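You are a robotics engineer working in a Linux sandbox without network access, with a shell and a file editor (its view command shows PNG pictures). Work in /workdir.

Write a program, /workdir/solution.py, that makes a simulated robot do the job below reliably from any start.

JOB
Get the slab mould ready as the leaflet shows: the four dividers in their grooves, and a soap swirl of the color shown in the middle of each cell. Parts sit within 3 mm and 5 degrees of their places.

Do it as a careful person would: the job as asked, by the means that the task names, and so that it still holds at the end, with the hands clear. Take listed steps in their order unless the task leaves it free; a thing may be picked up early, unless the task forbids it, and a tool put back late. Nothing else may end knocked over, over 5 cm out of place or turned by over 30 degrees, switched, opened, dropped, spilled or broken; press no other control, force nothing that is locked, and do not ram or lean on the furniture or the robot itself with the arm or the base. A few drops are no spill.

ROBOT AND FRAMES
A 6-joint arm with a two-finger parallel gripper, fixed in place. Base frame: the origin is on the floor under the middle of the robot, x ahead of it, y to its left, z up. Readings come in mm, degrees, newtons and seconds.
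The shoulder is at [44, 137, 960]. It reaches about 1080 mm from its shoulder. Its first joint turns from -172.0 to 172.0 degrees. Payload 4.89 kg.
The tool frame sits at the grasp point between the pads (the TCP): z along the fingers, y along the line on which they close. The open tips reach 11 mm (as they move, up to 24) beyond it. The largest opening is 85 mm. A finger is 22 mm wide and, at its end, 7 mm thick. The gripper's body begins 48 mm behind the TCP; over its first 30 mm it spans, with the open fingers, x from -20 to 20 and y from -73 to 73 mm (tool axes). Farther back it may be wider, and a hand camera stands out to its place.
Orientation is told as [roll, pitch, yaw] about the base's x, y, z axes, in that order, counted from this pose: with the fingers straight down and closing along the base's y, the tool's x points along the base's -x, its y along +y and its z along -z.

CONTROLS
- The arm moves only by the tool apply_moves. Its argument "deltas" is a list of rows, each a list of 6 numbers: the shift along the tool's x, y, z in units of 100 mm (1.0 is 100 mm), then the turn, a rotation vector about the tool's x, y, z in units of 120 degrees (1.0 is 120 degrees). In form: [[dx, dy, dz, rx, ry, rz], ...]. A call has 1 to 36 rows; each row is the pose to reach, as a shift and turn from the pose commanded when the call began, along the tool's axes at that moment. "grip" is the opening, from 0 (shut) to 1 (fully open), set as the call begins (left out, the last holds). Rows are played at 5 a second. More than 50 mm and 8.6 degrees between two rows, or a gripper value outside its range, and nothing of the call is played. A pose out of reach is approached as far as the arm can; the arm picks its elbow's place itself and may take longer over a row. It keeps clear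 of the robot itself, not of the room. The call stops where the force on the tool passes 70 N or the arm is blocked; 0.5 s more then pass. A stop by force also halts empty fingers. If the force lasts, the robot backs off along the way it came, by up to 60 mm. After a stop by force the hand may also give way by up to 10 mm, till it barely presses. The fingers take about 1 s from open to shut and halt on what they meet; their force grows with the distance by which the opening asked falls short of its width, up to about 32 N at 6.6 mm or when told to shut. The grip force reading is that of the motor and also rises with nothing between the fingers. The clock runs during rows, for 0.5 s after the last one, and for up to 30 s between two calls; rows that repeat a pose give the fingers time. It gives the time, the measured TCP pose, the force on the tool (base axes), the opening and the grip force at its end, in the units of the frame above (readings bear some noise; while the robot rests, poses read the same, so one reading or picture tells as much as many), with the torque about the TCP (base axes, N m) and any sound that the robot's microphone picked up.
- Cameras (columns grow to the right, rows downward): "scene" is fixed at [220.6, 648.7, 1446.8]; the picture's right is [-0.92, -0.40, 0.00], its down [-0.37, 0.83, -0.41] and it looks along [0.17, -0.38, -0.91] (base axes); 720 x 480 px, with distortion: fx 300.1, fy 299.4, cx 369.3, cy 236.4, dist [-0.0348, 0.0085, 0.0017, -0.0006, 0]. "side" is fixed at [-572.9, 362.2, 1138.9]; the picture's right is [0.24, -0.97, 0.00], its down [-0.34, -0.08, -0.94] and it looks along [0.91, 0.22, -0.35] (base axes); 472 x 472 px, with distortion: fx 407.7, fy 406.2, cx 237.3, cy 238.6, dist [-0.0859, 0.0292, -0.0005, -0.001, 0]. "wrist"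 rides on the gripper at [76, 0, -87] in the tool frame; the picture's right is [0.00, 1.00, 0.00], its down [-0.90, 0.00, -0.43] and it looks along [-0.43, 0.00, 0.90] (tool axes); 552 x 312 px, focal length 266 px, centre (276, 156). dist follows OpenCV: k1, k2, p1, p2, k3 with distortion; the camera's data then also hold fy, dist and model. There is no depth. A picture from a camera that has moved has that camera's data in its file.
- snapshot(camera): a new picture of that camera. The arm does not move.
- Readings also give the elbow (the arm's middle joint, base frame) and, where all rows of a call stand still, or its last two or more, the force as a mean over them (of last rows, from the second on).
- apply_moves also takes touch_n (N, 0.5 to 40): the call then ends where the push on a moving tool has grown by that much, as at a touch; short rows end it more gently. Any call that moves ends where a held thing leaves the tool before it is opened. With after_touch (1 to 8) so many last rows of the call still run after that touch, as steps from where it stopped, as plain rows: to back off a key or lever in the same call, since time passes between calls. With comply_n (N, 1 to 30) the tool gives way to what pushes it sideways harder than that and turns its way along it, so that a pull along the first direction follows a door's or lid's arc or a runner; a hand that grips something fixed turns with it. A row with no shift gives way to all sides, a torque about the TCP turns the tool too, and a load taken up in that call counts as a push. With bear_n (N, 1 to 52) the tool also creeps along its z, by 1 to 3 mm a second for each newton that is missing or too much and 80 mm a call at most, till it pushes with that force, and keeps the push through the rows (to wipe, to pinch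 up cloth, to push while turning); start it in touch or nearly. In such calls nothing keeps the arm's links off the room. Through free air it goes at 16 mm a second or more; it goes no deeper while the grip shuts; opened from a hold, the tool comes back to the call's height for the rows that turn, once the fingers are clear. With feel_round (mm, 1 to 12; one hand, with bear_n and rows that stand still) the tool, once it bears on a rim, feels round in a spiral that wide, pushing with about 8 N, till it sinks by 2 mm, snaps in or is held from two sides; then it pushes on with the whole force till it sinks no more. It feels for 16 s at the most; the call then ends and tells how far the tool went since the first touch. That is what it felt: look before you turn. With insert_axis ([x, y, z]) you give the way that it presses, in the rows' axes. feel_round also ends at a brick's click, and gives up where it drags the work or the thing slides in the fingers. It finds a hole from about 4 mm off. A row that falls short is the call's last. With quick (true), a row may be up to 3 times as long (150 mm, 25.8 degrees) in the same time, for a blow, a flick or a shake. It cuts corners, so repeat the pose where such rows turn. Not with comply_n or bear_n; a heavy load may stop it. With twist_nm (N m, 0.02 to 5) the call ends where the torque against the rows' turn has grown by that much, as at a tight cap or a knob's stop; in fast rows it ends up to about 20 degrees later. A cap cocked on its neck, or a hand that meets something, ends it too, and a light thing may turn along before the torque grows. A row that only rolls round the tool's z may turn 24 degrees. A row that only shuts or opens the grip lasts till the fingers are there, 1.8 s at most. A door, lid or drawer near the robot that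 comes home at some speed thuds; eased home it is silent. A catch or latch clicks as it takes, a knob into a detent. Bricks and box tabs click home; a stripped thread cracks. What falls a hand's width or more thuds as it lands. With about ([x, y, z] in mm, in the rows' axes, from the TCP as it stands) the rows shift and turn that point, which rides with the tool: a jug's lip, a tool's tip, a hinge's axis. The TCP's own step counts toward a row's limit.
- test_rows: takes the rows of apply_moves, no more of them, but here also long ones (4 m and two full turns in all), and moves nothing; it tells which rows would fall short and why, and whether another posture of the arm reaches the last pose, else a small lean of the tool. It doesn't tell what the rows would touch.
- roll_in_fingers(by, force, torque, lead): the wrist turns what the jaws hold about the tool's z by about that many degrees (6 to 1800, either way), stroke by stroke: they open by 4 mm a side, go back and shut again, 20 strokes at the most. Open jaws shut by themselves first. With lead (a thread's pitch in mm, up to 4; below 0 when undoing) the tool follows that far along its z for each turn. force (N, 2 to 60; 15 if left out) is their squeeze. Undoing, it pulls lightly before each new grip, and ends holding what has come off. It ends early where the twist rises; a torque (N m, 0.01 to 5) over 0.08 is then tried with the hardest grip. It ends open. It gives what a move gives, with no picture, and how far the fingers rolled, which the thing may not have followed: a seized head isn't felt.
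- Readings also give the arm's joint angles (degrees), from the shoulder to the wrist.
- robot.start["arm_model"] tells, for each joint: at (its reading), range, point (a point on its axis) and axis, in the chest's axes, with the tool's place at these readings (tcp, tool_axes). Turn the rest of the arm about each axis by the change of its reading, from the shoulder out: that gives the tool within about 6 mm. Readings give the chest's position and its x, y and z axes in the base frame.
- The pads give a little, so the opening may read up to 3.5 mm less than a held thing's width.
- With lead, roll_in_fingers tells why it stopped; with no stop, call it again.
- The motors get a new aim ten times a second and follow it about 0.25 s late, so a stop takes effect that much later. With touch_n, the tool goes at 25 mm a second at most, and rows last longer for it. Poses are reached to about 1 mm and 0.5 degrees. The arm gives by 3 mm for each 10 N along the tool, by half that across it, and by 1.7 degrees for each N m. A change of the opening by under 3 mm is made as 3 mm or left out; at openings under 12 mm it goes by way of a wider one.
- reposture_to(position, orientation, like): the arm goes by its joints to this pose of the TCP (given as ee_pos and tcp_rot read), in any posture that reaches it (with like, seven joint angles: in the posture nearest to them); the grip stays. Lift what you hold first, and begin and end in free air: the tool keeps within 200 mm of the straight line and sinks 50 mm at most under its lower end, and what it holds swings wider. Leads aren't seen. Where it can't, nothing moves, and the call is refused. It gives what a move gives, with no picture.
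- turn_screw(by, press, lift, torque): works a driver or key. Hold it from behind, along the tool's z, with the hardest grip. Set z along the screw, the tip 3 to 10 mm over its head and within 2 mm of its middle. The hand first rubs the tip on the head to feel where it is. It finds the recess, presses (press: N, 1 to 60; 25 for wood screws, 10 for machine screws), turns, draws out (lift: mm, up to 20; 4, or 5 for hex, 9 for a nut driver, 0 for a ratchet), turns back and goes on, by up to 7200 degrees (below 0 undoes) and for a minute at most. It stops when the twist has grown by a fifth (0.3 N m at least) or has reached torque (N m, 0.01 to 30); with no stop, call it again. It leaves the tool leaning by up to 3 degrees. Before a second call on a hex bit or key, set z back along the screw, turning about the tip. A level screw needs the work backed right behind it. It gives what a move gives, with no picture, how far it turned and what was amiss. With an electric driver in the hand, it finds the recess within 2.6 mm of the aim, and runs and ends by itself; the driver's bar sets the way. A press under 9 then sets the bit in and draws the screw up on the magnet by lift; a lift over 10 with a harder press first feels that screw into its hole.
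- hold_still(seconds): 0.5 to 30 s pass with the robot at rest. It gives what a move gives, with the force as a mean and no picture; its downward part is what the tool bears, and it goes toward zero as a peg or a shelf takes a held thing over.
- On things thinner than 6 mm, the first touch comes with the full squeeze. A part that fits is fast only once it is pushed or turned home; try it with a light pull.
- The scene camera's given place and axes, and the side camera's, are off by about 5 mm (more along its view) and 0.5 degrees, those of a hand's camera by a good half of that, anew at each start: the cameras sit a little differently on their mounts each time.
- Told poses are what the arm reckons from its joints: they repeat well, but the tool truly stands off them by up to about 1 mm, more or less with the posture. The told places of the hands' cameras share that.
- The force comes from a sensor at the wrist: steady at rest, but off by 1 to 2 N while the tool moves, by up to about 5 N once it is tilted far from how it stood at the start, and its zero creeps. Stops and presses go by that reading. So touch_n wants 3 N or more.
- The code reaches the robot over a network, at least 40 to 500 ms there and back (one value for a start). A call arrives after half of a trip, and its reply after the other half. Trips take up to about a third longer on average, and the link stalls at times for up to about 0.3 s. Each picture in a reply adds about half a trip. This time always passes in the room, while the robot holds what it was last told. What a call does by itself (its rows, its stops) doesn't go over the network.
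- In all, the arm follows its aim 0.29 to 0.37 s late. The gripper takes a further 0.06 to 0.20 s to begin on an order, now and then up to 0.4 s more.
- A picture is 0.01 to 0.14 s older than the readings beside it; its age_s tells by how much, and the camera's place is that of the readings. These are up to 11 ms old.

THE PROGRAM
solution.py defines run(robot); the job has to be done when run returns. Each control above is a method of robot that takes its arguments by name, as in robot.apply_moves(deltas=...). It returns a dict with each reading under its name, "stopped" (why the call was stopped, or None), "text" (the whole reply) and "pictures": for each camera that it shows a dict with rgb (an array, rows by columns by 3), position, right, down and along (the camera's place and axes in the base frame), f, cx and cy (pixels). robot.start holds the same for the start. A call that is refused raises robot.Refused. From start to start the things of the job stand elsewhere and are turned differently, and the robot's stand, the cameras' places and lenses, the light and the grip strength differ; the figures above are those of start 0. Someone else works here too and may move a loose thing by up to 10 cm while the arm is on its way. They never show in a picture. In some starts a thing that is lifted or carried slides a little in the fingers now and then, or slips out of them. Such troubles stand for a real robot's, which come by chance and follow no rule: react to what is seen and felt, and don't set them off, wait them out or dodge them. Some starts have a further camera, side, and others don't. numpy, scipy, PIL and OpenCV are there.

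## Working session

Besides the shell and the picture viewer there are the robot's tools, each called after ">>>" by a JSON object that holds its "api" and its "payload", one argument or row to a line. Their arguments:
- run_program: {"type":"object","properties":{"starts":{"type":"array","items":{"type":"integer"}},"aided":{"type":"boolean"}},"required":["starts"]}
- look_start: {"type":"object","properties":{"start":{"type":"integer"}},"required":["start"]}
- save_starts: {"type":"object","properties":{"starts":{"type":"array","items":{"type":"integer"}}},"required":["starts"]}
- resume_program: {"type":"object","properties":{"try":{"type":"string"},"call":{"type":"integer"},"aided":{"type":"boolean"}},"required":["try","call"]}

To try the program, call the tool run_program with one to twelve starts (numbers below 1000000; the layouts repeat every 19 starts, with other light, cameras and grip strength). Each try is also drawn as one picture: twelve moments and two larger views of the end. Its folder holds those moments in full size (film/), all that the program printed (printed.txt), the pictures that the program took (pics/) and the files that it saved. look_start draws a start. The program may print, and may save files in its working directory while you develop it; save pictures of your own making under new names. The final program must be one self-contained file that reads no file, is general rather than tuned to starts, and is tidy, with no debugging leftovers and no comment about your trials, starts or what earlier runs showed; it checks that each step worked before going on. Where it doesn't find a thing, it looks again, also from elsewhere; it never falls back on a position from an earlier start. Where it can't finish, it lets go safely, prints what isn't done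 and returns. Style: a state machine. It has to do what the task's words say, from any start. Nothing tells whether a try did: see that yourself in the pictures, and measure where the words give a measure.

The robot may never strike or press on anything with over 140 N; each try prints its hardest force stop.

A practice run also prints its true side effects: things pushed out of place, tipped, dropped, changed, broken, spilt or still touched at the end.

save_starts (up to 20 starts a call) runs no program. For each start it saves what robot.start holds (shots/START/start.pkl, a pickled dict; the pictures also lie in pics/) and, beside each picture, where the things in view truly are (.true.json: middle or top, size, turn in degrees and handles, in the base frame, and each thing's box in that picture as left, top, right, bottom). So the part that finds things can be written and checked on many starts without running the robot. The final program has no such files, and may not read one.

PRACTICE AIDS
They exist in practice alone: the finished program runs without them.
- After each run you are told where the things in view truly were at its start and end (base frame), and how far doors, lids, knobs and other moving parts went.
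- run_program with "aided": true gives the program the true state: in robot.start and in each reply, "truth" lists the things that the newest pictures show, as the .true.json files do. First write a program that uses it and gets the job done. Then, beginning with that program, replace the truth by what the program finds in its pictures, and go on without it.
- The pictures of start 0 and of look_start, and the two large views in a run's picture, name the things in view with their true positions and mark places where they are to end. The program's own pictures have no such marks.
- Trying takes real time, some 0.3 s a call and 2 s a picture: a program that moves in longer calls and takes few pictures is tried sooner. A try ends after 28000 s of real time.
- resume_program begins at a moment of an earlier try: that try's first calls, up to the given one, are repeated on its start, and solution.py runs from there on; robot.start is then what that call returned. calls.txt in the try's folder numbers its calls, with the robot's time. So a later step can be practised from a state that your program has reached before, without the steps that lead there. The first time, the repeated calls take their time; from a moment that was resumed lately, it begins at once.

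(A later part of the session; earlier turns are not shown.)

```bash
cd /workdir; cat src/d_divider.py src/d_stray.py
```

```text
# ---------------------------------------------------------------- dividers

# A divider is held so that the camera looks down on one of its ends.
GRIP_FROM_END, END_IN_VIEW, GRIP_OVER_TOP = 79.0, 73.0, 5.0


def find_dividers(view, kind, centre, reach):
    """Rough poses (middle of the top edge) of the dividers of a kind that stand on a board."""
    image, places = view.plan(at_height(centre, BOARD + TALL / 2), reach, 1.0)
    warmth = tints(cv2.GaussianBlur(image, (0, 0), 0.7))[0]
    blue = (warmth < -0.25).astype(np.uint8)
    if kind == "long":
        mask = blue
    else:
        wood = (warmth > 0.27).astype(np.uint8)
        mask = cv2.morphologyEx(wood, cv2.MORPH_CLOSE, disc(16))
        mask &= (warmth <= 0.27) & (cv2.dilate(blue, disc(20)) == 0)
    count, labels = cv2.connectedComponents(cv2.dilate(mask, disc(1)))
    found = []
    for label in range(1, count):
        points = places[(labels == label) & (mask > 0)]
        if len(points) < 300:
            continue
        (x, y), sizes, yaw = cv2.minAreaRect(points[:, :2].astype(np.float32))
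        yaw += 90 * (sizes[1] > sizes[0])
        if 0.8 < max(sizes) / LENGTH[kind] < 1.3 and min(sizes) < 32:
            found.append(np.array([x, y, BOARD + TALL, wrap(yaw, 180)]))
    return found


def side_edges(view, pose, stations, reach):
    """The two long edges of a divider's top, found as a pair at stations along it."""
    rows = []
    for side in (-1, 1):
        points = np.c_[stations, np.full(len(stations), side * THICK / 2), np.zeros(len(stations))]
        steps, profiles, uv, across = edge_profiles(
            view, placed(pose, points), heading(pose[3]), side * heading(pose[3] + 90), reach)
        rows.append((points, np.linalg.norm(slope(profiles), axis=2), uv, across))
    pair, _ = peaks(steps, np.sqrt(rows[0][1][:, ::-1] * rows[1][1]))
    edges = []
    for side, (points, strength, uv, across) in zip((-1, 1), rows):
        offset, height = peaks(steps, strength * (np.abs(steps - side * pair[:, None]) < 1.6))
        good = (height > 6.0) & (np.abs(offset - side * pair) < 1.1)
        edges.append((points[good], (uv + offset[:, None] * across)[good], across[good]))
    return Edges(*(np.concatenate(fields) for fields in zip(*edges)))


def fit_top_line(view, pose, stations, reach):
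    """Shifts and turns pose so that its top edge lies on the one seen, or gives None."""
    def moved(x):
        return np.r_[pose[:3] + x[0] * heading(pose[3] + 90), pose[3] + x[1]]

    for reach in (reach, 2):
        edges = side_edges(view, pose, stations, reach)
        if len(edges.points) < 28:
            return None
        pose = moved(least_squares(lambda x: misfit(view, moved(x[:2]), edges) - x[2], np.zeros(3),
                                   loss="cauchy", f_scale=reach / 8).x)
    return pose if np.median(np.abs(misfit(view, pose, edges))) < 1.2 else None


def fit_near_end(view, kind, pose, reach):
    """Slides pose along its length to where its end by the camera gives way to wood, or None."""
    shifts = np.arange(-reach - 3.0, reach + 8.0, 0.1)
    strip = np.mean([view.colours(placed(pose, np.c_[
        shifts - LENGTH[kind] / 2, np.full(len(shifts), y), np.zeros(len(shifts))]))
        for y in (-0.8, 0.0, 0.8)], 0)
    warmth = tints(strip)[0]
    fall = np.nan_to_num(gaussian_filter1d(strip[:, 2] - strip[:, 0], 3, order=1))
    ends = [k for k in range(30, len(shifts) - 80)
            if (warmth[k - 15:k - 8] > 0.3).all() and (warmth[k + 8:k + 80] < 0.25).all()]
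    if not ends:
        return None
    shift = shifts[max(ends, key=lambda k: fall[k])]
    camera = local(pose, view.origin)
    # From beyond the end, the outline is that of the divider's foot.
    shift += max(shift - LENGTH[kind] / 2 - camera[0], 0.0) * TALL / camera[2]
    return np.r_[pose[:3] + shift * heading(pose[3]), pose[3]]


def fit_divider(view, kind, guess):
    """The exact pose of a standing divider, seen from above one of its ends, or None."""
    half = LENGTH[kind] / 2
    pose = fit_top_line(view, guess, np.arange(8 - half, half - 30, 1.5), 7)
    return None if pose is None else fit_near_end(view, kind, pose, 30.0)


def fit_held_divider(view, kind, middle):
    """The pose of the divider in the fingers, whose top has its middle near this tool place."""
    guess = np.r_[view.from_tool(middle), bearing(-view.tool[1][:, 0])]
    return fit_top_line(view, guess, np.arange(8.0, 62.0, 1.5) - LENGTH[kind] / 2, 5)


def is_seated(view, slot, mould):
    """Whether a slot has its divider: a long one shows blue, a short one hides the long ones."""
    def blueness(points):
        return -tints(view.colours(placed(mould, points)))[0]

    u, v, top = slot.place
    camera = local(mould, view.origin)
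    if slot.kind == "long":
        stations = [cell * PITCH[0] + t for cell in (-1, 0, 1) for t in (-26, -22, -18, 18, 22, 26)]
        on, beyond = (blueness([(t, v + out * np.sign(v - camera[1]), top) for t in stations])
                      for out in (0.0, 5.0))
        return np.mean(on > beyond + 0.18) > 0.7
    face = -np.sign(camera[1]) * (PITCH[1] - THICK) / 2
    on, beside = (blueness([(u + out * np.sign(camera[0] - u), face, z)
                            for z in np.arange(top - 32.0, top - 23.0, 1.0)]).mean()
                  for out in (0.0, 11.0))
    return beside > 0.1 and on < 0.6 * beside


# ---------------------------------------------------------------- a divider that has fallen

# Its axes run along its length, through its thickness and up to its top edge.
Plate = namedtuple("Plate", "centre axes")
NOTCH = {"long": (PITCH[0] / 2, 1.0), "short": (PITCH[1] / 2, -1.0)}     # station, and which edge


class LineMap:
    """The straight edges of a view, and for each direction how near a pixel is to one."""

    def __init__(self, view, mould):
        self.view, self.mould = view, mould
        shown = np.isfinite(view.rgb[..., 0])
        image = np.nan_to_num(130.0 * np.log(view.rgb / 45.0 + 1.0)).clip(0, 255).astype(np.uint8)
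        detector = cv2.createLineSegmentDetector(cv2.LSD_REFINE_STD, 0.7, 0.7, 0.7)
        lines = np.concatenate([detector.detect(image[..., k].copy())[0] for k in (0, 2)])
        lines = lines.reshape(-1, 2, 2)
        col, row = lines.mean(1).astype(int).T
        self.shown = cv2.erode(shown.astype(np.uint8), disc(3), borderValue=0) > 0
        lines = lines[self.shown[row.clip(0, shown.shape[0] - 1), col.clip(0, shown.shape[1] - 1)]]
        way = lines[:, 1] - lines[:, 0]
        angles, lengths = np.degrees(np.arctan2(way[:, 1], way[:, 0])), np.hypot(*way.T)
        self.near = np.zeros((18, *shown.shape), np.float32)
        for k in range(18):
            blank = np.ones(shown.shape, np.uint8)
            fitting = (np.abs(wrap(angles - 10 * k, 180)) < 6 + 100 / lengths) & (lengths > 5)
            cv2.polylines(blank, list(np.round(lines[fitting]).astype(np.int32)), False, 0)
            self.near[k] = np.exp(-cv2.distanceTransform(blank, cv2.DIST_L2, 3).clip(0, 9) ** 2 / 8)
        ends = (lines[lengths > 28] - view.middle) / view.focal
        self.rays = unit(np.concatenate([ends, np.ones((len(ends), 2, 1))], 2) @ view.axes.T)
        smooth = cv2.blur(view.rgb, (3, 3))
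        warmth, shade = tints(smooth)[0], smooth[..., 1]
        grey = np.abs(warmth) < 0.2
        self.paint = {"long": warmth < -0.25, "short": grey & (shade < 1.2 * np.median(shade[grey]))}

    def cells(self, points):
        """Row and column of each point, and whether the picture shows it."""
        col, row = np.moveaxis(np.round(self.view.project(points)).astype(int), -1, 0)
        row, col = row.clip(0, self.shown.shape[0] - 1), col.clip(0, self.shown.shape[1] - 1)
        return row, col, self.shown[row, col] & ~self.behind_wall(points)

    def behind_wall(self, points):
        rays = self.view.origin - points
        over = points + rays * np.maximum(RIM - points[..., 2:], 0) / rays[..., 2:]
        here, there = (beyond_wall(self.mould, places) for places in (points, over))
        return (here > WALL) & (there < WALL) | (here < -LINER) & (there > -LINER)

    def support(self, points, tangents):
        """How well edges through points are borne out, and whether the picture shows them."""
        row, col, shown = self.cells(points)
        way = self.view.project(points + tangents) - self.view.project(points)
        k = np.round(np.degrees(np.arctan2(way[..., 1], way[..., 0])) / 10).astype(int) % 18
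        return self.near[k, row, col] * shown, shown

    def painted(self, points, kind):
        row, col, shown = self.cells(points)
        return shown & self.paint[kind][row, col], shown


def share(pairs):
    """The mean over all views and the last axis of (value, shown) pairs, where shown."""
    values, shown = (sum(field.sum(-1) for field in fields) for fields in zip(*pairs))
    return values / (shown + 0.05 * len(pairs) * pairs[0][0].shape[-1])


def lines_in_space(maps):
    """Middles and directions of the nearly level edges low over the table that the views agree on."""
    middles, ways = [], []
    for a, b in combinations(maps, 2):
        planes = [unit(np.cross(m.rays[:, 0], m.rays[:, 1])) for m in (a, b)]
        way = np.cross(planes[0][:, None], planes[1][None])
        sharp, way = np.linalg.norm(way, axis=2) > 0.15, unit(way + 1e-12)
        offset = b.view.origin - a.view.origin
        ends_a = a.view.origin + a.rays[:, None] * (
            (planes[1] @ offset)[:, None] / np.einsum("ikc,jc->ijk", a.rays, planes[1]))[..., None]
        ends_b = b.view.origin - b.rays[None] * (
            (planes[0] @ offset)[:, None, None] / np.einsum("jkc,ic->ijk", b.rays, planes[0]))[..., None]
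        ends = np.concatenate([ends_a, ends_b], 2)
        spans = np.sort((ends * way[:, :, None]).sum(3).reshape(*sharp.shape, 2, 2))
        good = (sharp & (spans[..., 1].min(2) - spans[..., 0].max(2) > 20) & (np.abs(way[..., 2]) < 0.5)
                & (np.abs(ends[..., 2] - TABLE - 48) < 54).all(2) & (np.ptp(spans, axis=(2, 3)) < 240))
        middles.append(ends[good].mean(1))
        ways.append(way[good])
    return np.concatenate(middles), np.concatenate(ways)


def plate_outline(kind):
    """Points and outward normals of a divider's long edges, its ends and its notches."""
    half, (station, side) = LENGTH[kind] / 2, NOTCH[kind]
    return [np.array(part).transpose(1, 0, 2) for part in (
        [((t, 0, s * TALL / 2), (0, 0, s)) for s in (-1, 1) for t in np.linspace(6 - half, half - 6, 14)],
        [((s * half, 0, t), (s, 0, 0)) for s in (-1, 1) for t in (-14, -5, 5, 14)],
        [((s * station, 0, side * t), (s, 0, 0)) for s in (-1, 1) for t in (5, 10, 15)])]


def silhouette(points, normals, eye):
    """Moves points of the outline to the face of the divider that bounds it as seen from eye."""
    rays = points - eye
    return points - np.sign(rays[..., 1] * (rays * normals).sum(-1))[..., None] * (0, THICK / 2, 0)


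def plate_scores(maps, kind, centres, axes):
    """How well each of many poses fits the views: outline, notches, and a plain face within."""
    def posed(vectors):
        return np.einsum("nij,kj->nki", axes, vectors)

    def facing(pairs):
        return share([(value * weight, shown * weight) for (value, shown), weight in zip(pairs, weights)])

    weights = [np.clip(4 * np.abs((unit(centres - m.view.origin) * axes[:, :, 1]).sum(1, keepdims=True))
                       - 0.4, 0.02, 1) for m in maps]
    eyes = [np.einsum("ni,nij->nj", m.view.origin - centres, axes) for m in maps]
    edges, ends, notches = (
        [m.support(centres[:, None] + np.einsum("nij,nkj->nki", axes, silhouette(points, normals, eye[:, None])),
                   posed(np.cross(normals, (0, 1, 0)))) for m, eye in zip(maps, eyes)]
        for points, normals in plate_outline(kind))
    face = centres[:, None] + posed([(t * LENGTH[kind], 0, z) for z in (-9, 0, 9)
                                     for t in (-0.45, -0.3, -0.08, 0.08, 0.3, 0.45)])
    paint = facing([m.painted(face, kind) for m in maps])
    lined = facing([m.support(face, axes[:, None, :, 0]) for m in maps])
    return (0.45 * share(edges) + 0.3 * facing(ends) + 0.25 * facing(notches)) * paint ** 1.5 * (1 - 0.3 * lined)


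def plates_along(maps, kind, middle, way):
    """The best poses, top up and top down, with a long edge on the given line."""
    shifts = np.arange(-84.0, 85.0, 4.0)
    side = unit(np.cross(UP, way))
    ups = np.array([turn(way * roll) @ side for roll in range(0, 360, 8)])
    points = middle + np.arange(-110.0, 111.0, 10.0)[:, None] * way + TALL * ups[:, None]
    other = share([m.support(points, way) for m in maps])
    other *= share([m.painted(points - TALL / 2 * ups[:, None], kind) for m in maps])
    other *= middle[2] + TALL * ups[:, 2] > TABLE - 4
    poses = [(middle + shift * way + TALL / 2 * up, np.c_[way, np.cross(sign * up, way), sign * up])
             for up in ups[np.argsort(-other)[:4]] for sign in (-1, 1) for shift in shifts]
    scores = plate_scores(maps, kind, *map(np.array, zip(*poses)))
    return scores.max(), Plate(*poses[scores.argmax()])


def refine_plate(views, kind, plate):
    """Fits a divider's pose to its outline in all views."""
    points, normals = np.concatenate(plate_outline(kind)[:2], 1)

    def moved(x):
        return Plate(plate.centre + x[:3], turn(x[3:]) @ plate.axes)

    def misfits(x):
        centre, axes = moved(x)
        return np.concatenate([((e.seen - view.project(centre + e.points @ axes.T)) * e.normals).sum(1)
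                               for view, e in zip(views, outlines)] + [0.2 * x])

    for reach in (4, 2):
        outlines = []
        for view in views:
            eye = (view.origin - plate.centre) @ plate.axes
            outer = silhouette(points, normals, eye)
            steps, profiles, uv, across = edge_profiles(
                view, plate.centre + outer @ plate.axes.T, np.cross(normals, (0, 1, 0)) @ plate.axes.T,
                normals @ plate.axes.T, reach)
            rise = slope(profiles)
            offset, height = peaks(steps, np.linalg.norm(rise, axis=2))
            good = height > 4.0
            # A narrow side is in shade: where it gets darker outward, the edge is that of the nearer face.
            darker = rise[np.arange(len(rise)), np.searchsorted(steps, offset)].sum(1) < 0
            outer[darker & (np.abs(normals @ plate.axes[2]) < 0.6), 1] = np.copysign(THICK / 2, eye[1])
            outlines.append(Edges(outer[good], (uv + offset[:, None] * across)[good], across[good]))
        plate = moved(least_squares(misfits, np.zeros(6), loss="cauchy", f_scale=reach / 4).x)
    return plate


def find_plates(views, kind, mould):
    """Dividers of a kind that several views show, in any pose: (score, plate), best first."""
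    maps = [LineMap(view, mould) for view in views]
    middles, ways = lines_in_space(maps)
    points = middles[:, None] + np.arange(-60.0, 61.0, 8.0)[:, None] * ways[:, None]
    scores = share([m.support(points, ways[:, None]) for m in maps])
    tried, found = [], []
    for k in np.argsort(-scores):
        if scores[k] > 0.35 and len(tried) < 150 and not any(
                np.abs(ways[k] @ way) > 0.9993 and gap(middles[k], middle) < 50
                and np.linalg.norm(np.cross(middles[k] - middle, way)) < 2.5 for middle, way in tried):
            tried.append((middles[k], ways[k]))
    for _, plate in sorted((plates_along(maps, kind, *line) for line in tried), key=lambda f: -f[0])[:14]:
        plate = refine_plate(views, kind, plate)
        both = np.array([plate.axes, plate.axes * [1, -1, -1]])
        scores = plate_scores(maps, kind, np.array([plate.centre] * 2), both)
        found.append((float(scores.max()), Plate(plate.centre, both[scores.argmax()])))
    found.sort(key=lambda f: -f[0])
    return [(score, plate) for k, (score, plate) in enumerate(found)
            if all(np.linalg.norm(plate.centre - other.centre) > 10 for _, other in found[:k])]
```

```bash
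cd /workdir; cat src/e_swirl.py src/f_arm.py src/f_grips.py
```

```text
# ---------------------------------------------------------------- swirls

Swirl = namedtuple("Swirl", "colour centre axis")
SPIRAL_START, SPIRAL_PITCH, SPIRAL_TURNS = 1.95, 4.08, 2.5


def swirl_rims(centre, axis):
    ring = SWIRL_RADIUS * np.array([heading(yaw) for yaw in range(0, 360, 12)])
    rims = np.r_[ring + SWIRL_TALL / 2 * UP, ring - SWIRL_TALL / 2 * UP]
    return centre + rims @ turn(swing_between(UP, axis)).T


def colour_masks(rgb):
    """Where a picture shows soap of each colour, glare and white spiral included."""
    warmth, redness = tints(cv2.blur(rgb, (5, 5)))
    yellowness = warmth - redness
    masks = {"red": redness > 0.17 + 1.2 * np.abs(yellowness),
             "yellow": (yellowness > 0.22) & (redness > 0.0) & (redness < 0.31 * yellowness),
             "green": (redness < -0.08) & (yellowness > 0.03)}
    return {colour: cv2.morphologyEx(cv2.erode(mask.astype(np.uint8), disc(1)), cv2.MORPH_CLOSE, disc(3))
            for colour, mask in masks.items()}


def spiral_model():
    """Points on a swirl's top, and how white the spiral makes each."""
    ticks = np.arange(-13.6, 13.7, 0.8)
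    points = np.array([(x, y, 0.0) for x in ticks for y in ticks if np.hypot(x, y) < 13.7])
    t = np.linspace(0, SPIRAL_TURNS, 900)
    line = (SPIRAL_START + SPIRAL_PITCH * t)[:, None] * np.c_[
        np.cos(2 * np.pi * t), np.sin(2 * np.pi * t), 0 * t]
    off = np.linalg.norm(points[:, None] - line, axis=2).min(1)
    return points, np.exp(-off ** 2 / 2)


SPIRAL_POINTS, SPIRAL_WHITE = spiral_model()


def spiral_scores(view, top, axis, reach):
    """Maps of the plane through top: likeness to the spiral, its spin, and each pixel's place."""
    face, step = turn(swing_between(UP, axis)), 0.7
    ticks = np.arange(-int((reach + 13) / step), int((reach + 13) / step) + 1) * step
    x, y = np.meshgrid(ticks, ticks)
    places = np.stack([x, y, 0 * x], -1) @ face.T + top
    uv = view.project(places).astype(np.float32)
    white = np.log(cv2.remap(view.rgb[..., 2], uv[..., 0], uv[..., 1], cv2.INTER_LINEAR,
                             borderMode=cv2.BORDER_CONSTANT, borderValue=np.nan) + 30)
    white = np.nan_to_num(white - cv2.GaussianBlur(white, (9, 9), 2.5)).astype(np.float32)
    x, y = np.meshgrid(np.arange(-18, 19) * step, np.arange(-18, 19) * step)
    r = np.hypot(x, y)
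    window = ((r > 2) & (r < 11.5)).astype(np.float32)
    wave = window * np.exp(1j * (2 * np.pi * (r - SPIRAL_START) / SPIRAL_PITCH - np.arctan2(y, x)))
    reply = cv2.filter2D(white, -1, wave.real) + 1j * cv2.filter2D(white, -1, wave.imag)
    power = np.maximum(cv2.filter2D(white * white, -1, window), 0) + 2e-4 * window.sum()
    score = np.abs(reply) / np.sqrt(power * window.sum() / 2)
    score[np.linalg.norm(places - top, axis=2) > reach] = 0
    return score, -np.degrees(np.angle(reply)), places


def spiral_match(view, top, axis, reach):
    """The best likeness to the spiral in the plane through top: (score, place, face's axes)."""
    score, spin, places = spiral_scores(view, top, axis, reach)
    best = np.unravel_index(score.argmax(), score.shape)
    return float(score[best]), places[best], turn(swing_between(UP, axis)) @ turn(UP * spin[best])


def summits(score, least, radius):
    """The (row, column) of a map's peaks over least, no two within radius."""
    score, found = score.astype(np.float32), []
    while score.max() > least:
        found.append(np.unravel_index(score.argmax(), score.shape))
        cv2.circle(score, (int(found[-1][1]), int(found[-1][0])), radius, 0.0, -1)
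    return found


def find_swirls(view, centre, reach, known=()):
    """Rough places of swirls other than the known: spirals, and patches of soap colour without one."""
    score, _, places = spiral_scores(view, at_height(centre, BOARD + SWIRL_TALL), UP, reach)
    found = [Swirl(paint_colour(view, places[spot], UP), places[spot] - UP * SWIRL_TALL / 2, UP)
             for spot in summits(score, 0.6, 40)]
    found = [swirl for swirl in found if all(gap(swirl.centre, other.centre) > 15 for other in known)]
    places = view.plan(at_height(centre, BOARD + SWIRL_TALL / 2), reach, 1.0)[1]
    uv = view.project(places).astype(np.float32)
    for colour, mask in colour_masks(view.rgb).items():
        for swirl in [*found, *known]:
            outline = cv2.convexHull(view.project(swirl_rims(swirl.centre, swirl.axis)).astype(np.int32))
            cv2.fillPoly(mask, [outline], 0)
            cv2.polylines(mask, [outline], True, 0, 7)
        patches = cv2.remap(mask.astype(np.float32), uv[..., 0], uv[..., 1], cv2.INTER_LINEAR)
        found += [Swirl(colour, places[spot], UP)
                  for spot in summits(cv2.GaussianBlur(patches, (0, 0), 9.0), 0.33, 32)]
    return found


def fit_spiral(view, top, face, slack):
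    """Refines a spiral's pose; its height may change by about slack. Gives likeness, top, axis."""
    model = (SPIRAL_WHITE - SPIRAL_WHITE.mean()) / SPIRAL_WHITE.std()
    ray = unit(top - view.origin)
    frame = turn(swing_between(UP, -ray))

    def posed(x):
        return top + frame @ x[:3], turn(4 * x[3:]) @ face

    def shades(x):
        place, axes = posed(x)
        uv = view.project(SPIRAL_POINTS @ axes.T + place)
        return map_coordinates(view.rgb[..., 2], uv.T[::-1], order=1, cval=np.nan)

    shown = np.isfinite(shades(np.zeros(6)))
    if shown.mean() < 0.6:
        return 0.0, top, face[:, 2]
    ramp = np.linalg.qr(np.c_[SPIRAL_POINTS[shown, :2], np.ones(shown.sum())])[0]

    def levelled(values):
        values = np.nan_to_num(values[shown] - np.nanmean(values[shown]))
        return unit(values - ramp @ (ramp.T @ values) + 1e-9)

    wanted = levelled(model)
    x = least_squares(lambda x: np.r_[levelled(shades(x)) - wanted, 0.03 * x[2] / slack],
                      np.zeros(6), max_nfev=30, jac="3-point").x
    place, axes = posed(x)
    return float(levelled(shades(x)) @ wanted), place, axes[:, 2]


def fit_swirl(view, guess, reach, tilts=(0.0,), slack=5.0, least=0.6):
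    """The swirl near guess, from the spiral on its nearer end, or None; tilts are tried all round.

    The spiral runs through the soap, so it looks mirrored on the lower end."""
    end = np.sign(guess.axis @ (view.origin - guess.centre)) * SWIRL_TALL / 2
    tried = [turn(swing_between(UP, guess.axis)) @ turn(tilt * heading(yaw)) @ UP
             for tilt in tilts for yaw in (range(0, 360, 45) if tilt else (0,))]
    matches = sorted((spiral_match(view, guess.centre + end * guess.axis, axis, reach) for axis in tried),
                     key=lambda match: -match[0])
    fits = [fit_spiral(view, place, face, slack) for score, place, face in matches[:3] if score > 0.4]
    fits = [fit for fit in fits if angle_between(fit[2], guess.axis) < max(tilts) + 22]
    if not fits:
        return None
    likeness, top, axis = max(fits, key=lambda fit: fit[0])
    fit_swirl.l=likeness  #DBG
    this_way, mirrored = (spiral_match(view, top, way, 3.0)[0] for way in (axis, -axis))
    if likeness < least or mirrored > this_way:
        return None
    return Swirl(paint_colour(view, top, axis), top - end * axis, axis)


def paint_colour(view, top, axis):
    face = SPIRAL_POINTS @ turn(swing_between(UP, axis)).T + top
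    colours = np.nan_to_num(view.colours(face))
    r, g, b = colours[np.argsort(np.ptp(colours, axis=1))[-250:]].mean(0)
    hue = np.degrees(np.arctan2(np.sqrt(3) * (g - b), 2 * r - g - b))
    return "red" if hue < 25 else "yellow" if hue < 80 else "green"


def locate_swirl(views, rough):
    """A swirl that lies in any way near rough, from its spiral or outline in several views, or None."""
    for axis in (UP, -UP):
        guess = Swirl(None, at_height(rough.centre, FLOOR + SWIRL_TALL / 2), axis)
        fits = [fit_swirl(view, guess, 11.0, least=0.82) for view in views]
        fits = [fit for fit in fits if fit and fit.colour == rough.colour]
        if len(fits) > 2 and np.ptp([fit.centre for fit in fits], axis=0).max() < 4:
            return Swirl(rough.colour, np.median([fit.centre for fit in fits], 0), unit(sum(fit.axis for fit in fits)))
    masks = [colour_masks(view.rgb)[rough.colour] for view in views]
    ticks = np.arange(-46.0, 47.0, 2.0)
    places = np.stack(np.meshgrid(ticks + rough.centre[0], ticks + rough.centre[1],
                                  np.arange(TABLE + 11.0, RIM + 38.0, 3.0)), -1).reshape(-1, 3)
    cover = np.mean([map_coordinates(cv2.GaussianBlur(mask.astype(np.float32), (0, 0), 10.0),
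                                     view.project(places).T[::-1], order=1) for view, mask in zip(views, masks)], 0)
    if cover.max() < 0.35:
        return None
    centre = places[np.argmax(cover - 0.006 * np.linalg.norm((places - rough.centre)[:, :2], axis=1))]

    ways = np.array([heading(yaw)[:2] for yaw in range(0, 360, 10)]).T
    outlines = []
    for view, mask in zip(views, masks):
        pixels = np.argwhere(mask)[:, ::-1]
        near = 20.0 * view.focal[0] / ((centre - view.origin) @ view.axes[:, 2])
        pixels = pixels[np.linalg.norm(pixels - view.project(centre), axis=1) < 1.15 * near]
        if len(pixels) > 150:
            outlines.append((view, (pixels @ ways).max(0) + 0.5))
    if len(outlines) < 2:
        return None

    def misfits(x, start):
        rims = swirl_rims(x[:3], turn(3 * x[3:]) @ start)
        over = np.concatenate([seen - (view.project(rims) @ ways).max(0) for view, seen in outlines])
        return np.r_[np.where(over > 0, over, 0.5 * over), 0.01 * x[3:]]

    def likeness(centre, axis):
        """How well the spirals on the ends bear out a pose."""
        facing = [unit(view.origin - centre) @ axis for view in views]
        return sum(spiral_match(view, centre + np.sign(f) * SWIRL_TALL / 2 * axis, axis, 3.0)[0] ** 2
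                   for view, f in zip(views, facing) if abs(f) > 0.2)

    fits = []
    for start in [UP] + [unit(heading(yaw) + (0.2 if yaw % 60 else 1.3) * UP) for yaw in range(0, 360, 30)]:
        fit = least_squares(misfits, np.r_[centre, 0, 0, 0], args=(start,), loss="cauchy", f_scale=0.7, max_nfev=40)
        axis = turn(3 * fit.x[3:]) @ start
        fits += [(fit.cost / len(outlines) - 2 * likeness(fit.x[:3], way), Swirl(rough.colour, fit.x[:3], way))
                 for way in (axis, -axis)]
    swirl = min(fits, key=lambda fit: fit[0])[1]
    squarest = max(views, key=lambda view: abs(unit(view.origin - swirl.centre) @ swirl.axis))
    return (abs(swirl.axis[2]) > 0.5 and fit_swirl(squarest, swirl, 4.0, slack=3.0)) or swirl

# ---------------------------------------------------------------- the arm

FINGERS_DOWN = np.diag([-1.0, 1.0, -1.0])
FIRST_AXIS = np.array([60.0, 0.0, 960.0])


def tool_axes(yaw, swing=np.zeros(3)):
    """Axes of a tool that heads along yaw, its camera behind it, then swung off the vertical."""
    return turn(swing) @ turn(UP * yaw) @ FINGERS_DOWN


def leaning(yaw, lean):
    """The swing that makes the fingers point ahead along yaw by lean."""
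    return heading(yaw - 90) * lean


def arm_posture(place, axes):
    """The first joint's angle and the stretch from shoulder to wrist at this tool pose."""
    wrist = place - 242.0 * axes[:, 2] - FIRST_AXIS
    swivel = bearing(wrist) - np.degrees(np.arcsin(133.3 / max(np.hypot(*wrist[:2]), 140.0)))
    wrist = wrist - 100.0 * unit(np.cross(axes[:, 2], heading(swivel + 90)))
    return swivel, float(np.hypot(wrist @ heading(swivel), wrist[2]))


def outward(place):
    """The heading that points away from the robot at place."""
    return arm_posture(at_height(place, RIM), FINGERS_DOWN)[0]


def nearest_yaw(yaw, towards, period=180.0):
    return towards + wrap(yaw - towards, period)


def in_reach(place, axes):
    return arm_posture(place, axes)[1] < 803.0


class Arm:
    """Moves the tool along straight legs and keeps track of its commanded pose."""

    def __init__(self, robot):
        self.robot = robot
        self.reply = robot.start
        self.place, self.axes = self.measured()

    def measured(self):
        turned = Rotation.from_euler("xyz", self.reply["tcp_rot"], degrees=True).as_matrix()
        return np.array(self.reply["ee_pos"], float), turned @ FINGERS_DOWN

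    @property
    def opening(self):
        return self.reply["grip_width"]

    @property
    def force(self):
        return np.array(self.reply["ft_force"], float)

    @staticmethod
    def parameters(place, axes):
        """Place, swing and yaw, with the yaw on the branch that the last joint can take."""
        swing = swing_between(-UP, axes[:, 2])
        yaw = bearing(-(turn(-swing) @ axes[:, 0]))
        return np.r_[place, swing, nearest_yaw(yaw, arm_posture(place, axes)[0], 360.0)]

    def go(self, *legs, step=40.0, grip=None, rest=1, **options):
        """Goes through the (place, axes) legs; returns whether it got to the end unstopped."""
        here, poses = self.parameters(self.place, self.axes), []
        for place, axes in legs:
            there = self.parameters(np.asarray(place, float), axes)
            change = there - here
            count = max(np.linalg.norm(change[:3]) / step,
                        (np.linalg.norm(change[3:6]) + abs(change[6])) / 8.0, 1.0)
            for share in np.linspace(0, 1, int(np.ceil(count - 1e-6)) + 1)[1:]:
                between = here + share * change
                poses.append((between[:3], tool_axes(between[6], between[3:6])))
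            here = there
        poses += poses[-1:] * rest
        if grip is not None:
            options["grip"] = float(np.clip(grip / FULL_OPENING, 0, 1))
        return all(self.play(poses[k:k + 36], options) for k in range(0, len(poses), 36))

    def play(self, poses, options):
        rows = [np.r_[(place - self.place) @ self.axes / 100,
                      Rotation.from_matrix(self.axes.T @ axes).as_rotvec(degrees=True) / 120].tolist()
                for place, axes in poses]
        self.reply = self.robot.apply_moves(deltas=rows, **options)
        place, axes = self.measured()
        start, (self.place, self.axes) = self.place, poses[-1]
        way = self.place - start
        arrived = not self.reply["stopped"] and np.linalg.norm(place - self.place) < 5
        if not arrived:
            self.place = start + unit(way + 1e-9) * ((place - start) @ unit(way + 1e-9))
        slip = Rotation.from_matrix(axes @ self.axes.T).as_rotvec(degrees=True)
        if np.linalg.norm(place - self.place) > 3 or np.linalg.norm(slip) > 1.5:
            self.place, self.axes = place, axes
        elif arrived and np.linalg.norm(way) > 30:
            self.place = self.place + 0.3 * (place - self.place)
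            self.axes = turn(0.3 * slip) @ self.axes
        return arrived

    def shift(self, vector, **options):
        return self.go((self.place + vector, self.axes), **options)

    def set_grip(self, opening, rest=5):
        self.shift(np.zeros(3), grip=opening, rest=rest)



# ---------------------------------------------------------------- ways to take hold

# place is the shallowest that the TCP may be for a hold; width is what the fingers then shut on.
Grip = namedtuple("Grip", "place axes opening width cost")
FINGER_THICK = 13.5             # from 5 mm over its tip
SCOOP_SLANT = 38.0              # of the fingers against a divider that they scoop up
SCOOP_PLAY = 6.5                # between its edge and the finger that goes under it
SWIRL_DEPTH = 18.0              # of a held swirl's middle, along the fingers


def hand_points(grip):
    """Points of the hand that may meet something as it takes a grip."""
    inner, depth = grip.opening / 2, tip_depth(grip.opening)
    fingers = [(x, y, depth) for x in range(-11, 12, 4) for y in np.linspace(inner + 7, grip.width / 2 + 1, 6)]
    fingers += [(x, inner + y, depth - up) for up in range(5, 42, 6) for x in (-11, 0, 11)
                for y in (0.0, 7.0, 10.5, FINGER_THICK)]
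    links = [(inner + 25, -15), (58, -40), (62 + inner / 4, -50), (62 + inner / 4, -78)]
    body = [(x, y, z) for x in range(-20, 21, 5) for a, b in zip(links, links[1:]) for y, z in np.linspace(a, b, 6)]
    half = np.array(fingers + body + [(60, 20, -62), (100, 20, -70)], float)
    return grip.place + np.r_[half, half * [1, -1, 1]] @ grip.axes.T


def wrist_spin(place, axes):
    """How far the last joint is from its middle, or infinity where the arm cannot take the pose."""
    spin = abs(Arm.parameters(place, axes)[6] - arm_posture(place, axes)[0])
    return spin if spin < 150 and in_reach(place + 30.0 * UP, axes) else np.inf


def cramping(place, axes):
    """How much too near the wrist would be to the robot's column."""
    return max(330.0 - gap(place - 242.0 * axes[:, 2], FIRST_AXIS), 0.0)


def upright_lean(axis):
    """The lean of the tool that stands up a swirl with this axis in the tool frame."""
    return -nearest_yaw(np.degrees(np.arctan2(axis[0], -axis[2])), 120.0, 360.0)


def swirl_grips(swirl):
    """Grips across a swirl's round side and, if it lies on that, by its ends."""
    grips = []
    for yaw in bearing(swirl.axis) + np.arange(0.0, 360.0, 10.0):
        askew = abs(heading(yaw + 90) @ swirl.axis)
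        if 0.15 < askew < 0.96:
            continue
        for lean in range(-30, 37, 2):
            axes = tool_axes(yaw, leaning(yaw, lean))
            place = swirl.centre - (SWIRL_DEPTH + 0.08 * abs(lean)) * axes[:, 2]
            if askew > 0.5:
                width, cost = SWIRL_TALL, 125.0 + abs(lean)
            else:
                width, cost = 2 * SWIRL_RADIUS, abs(upright_lean(swirl.axis @ axes)) + 100 * askew
            cost += 0.03 * wrist_spin(place, axes) + 0.2 * abs(lean)
            if cost < 200:
                grips += [Grip(place + off * axes[:, 0], axes, width + play, width, cost + 2 * (11 - play + abs(off)))
                          for play in (11.0, 7.0, 4.5) for off in ((0.0, -2.0, 2.0, -4.0, 4.0) if lean == 0 else (0.0,))]
    return grips


def plate_grips(kind, plate):
    """Grips along a divider: by the faces at its upper edge, and by its two long edges."""
    along = plate.axes[:, 0]
    down = unit(along * along[2] - UP)
    rise = plate.axes[:, 2] * -np.sign(plate.axes[:, 2] @ down)
    tilt = angle_between(rise, -down)
    forms = []
    for lean in [0, 10, 20, 30, 40] + [(tilt - 90) / 2, tilt - 90] * (tilt < 81):
        way = turn(along * lean * np.copysign(1, np.cross(rise, down) @ along)) @ down
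        slant = tilt - lean
        sin, cos = np.sin(np.radians(slant)), np.cos(np.radians(slant))
        if lean >= 0 and -5 < slant < 40:
            forms.append(((TALL - 18.0 / cos) / 2 * rise + 2.0 * way, way, 20.0 + 18.0 * abs(sin / cos), THICK,
                          0.6 * lean + 0.03 * slant ** 2))
        if -35 < lean <= 0 and slant > 45:
            forms += [(TALL / 2 * cos * way, way, TALL * sin + play, TALL * sin,
                       0.04 * (90 - slant) ** 2 - 0.6 * lean + 18 - play) for play in (18.0, 10.0)]
    return [Grip(plate.centre + station * along + tip - tip_depth(opening) * way,
                 np.c_[sign * along, np.cross(way, sign * along), way], opening, width, cost + 0.2 * abs(station))
            for tip, way, opening, width, cost in forms for sign in (-1, 1)
            for station in np.arange(-70.0, 71.0, 10.0) * LENGTH[kind] / 184.0]


def scoop_frame(plate):
    """For a divider that lies flat: its upward normal, and the way and the closing line of fingers that scoop it."""
    normal = plate.axes[:, 1] * np.sign(plate.axes[2, 1])
    slant = turn(np.cross(plate.axes[:, 2], normal) * SCOOP_SLANT)
    return normal, slant @ -plate.axes[:, 2], slant @ normal


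def scoop_grips(plate):
    """Grips that bring one finger under the top edge of a divider that lies flat, the deeper the better."""
    normal, way, across = scoop_frame(plate)
    edge = plate.centre + TALL / 2 * plate.axes[:, 2] - THICK / 2 * normal
    opening, grips = 40.0, []
    for sign, pitch, depth in product((-1, 1), range(-30, 31, 15), (21.0, 28.0)):
        axes = turn(across * pitch) @ np.c_[sign * np.cross(across, way), sign * across, way]
        place = (edge + (depth - 0.1 * abs(pitch)) * way + (opening / 2 - SCOOP_PLAY) * across
                 - tip_depth(opening) * axes[:, 2])
        cost = abs(pitch) + 0.2 * wrist_spin(place, axes) + 5 * cramping(place, axes) + 3 * (28.0 - depth)
        grips += [Grip(place + station * plate.axes[:, 0], axes, opening, opening, cost + abs(station))
                  for station in range(-24, 25, 4)]
    return grips


def shoving_grips(kind, plate):
    """Places for the shut fingers beyond an end of a divider, each with the way in which to push."""
    rise = np.copysign(1, plate.axes[2, 2]) * plate.axes[:, 2]
    grips = []
    for sign, level, aside in product((-1, 1), (-16.0, -4.0, 6.0), range(-10, 11, 2)):
        way = heading(bearing(sign * plate.axes[:, 0]))
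        tip = (plate.centre - sign * LENGTH[kind] / 2 * plate.axes[:, 0] + level * rise
               - (FINGER_THICK + 5.0) * way + aside * np.cross(UP, way))
        axes = tool_axes(nearest_yaw(bearing(way) + 90, outward(tip)))
        grips.append((Grip(tip + tip_depth(0.0) * UP, axes, 0.0, 0.0, abs(aside)), way))
    return grips
```

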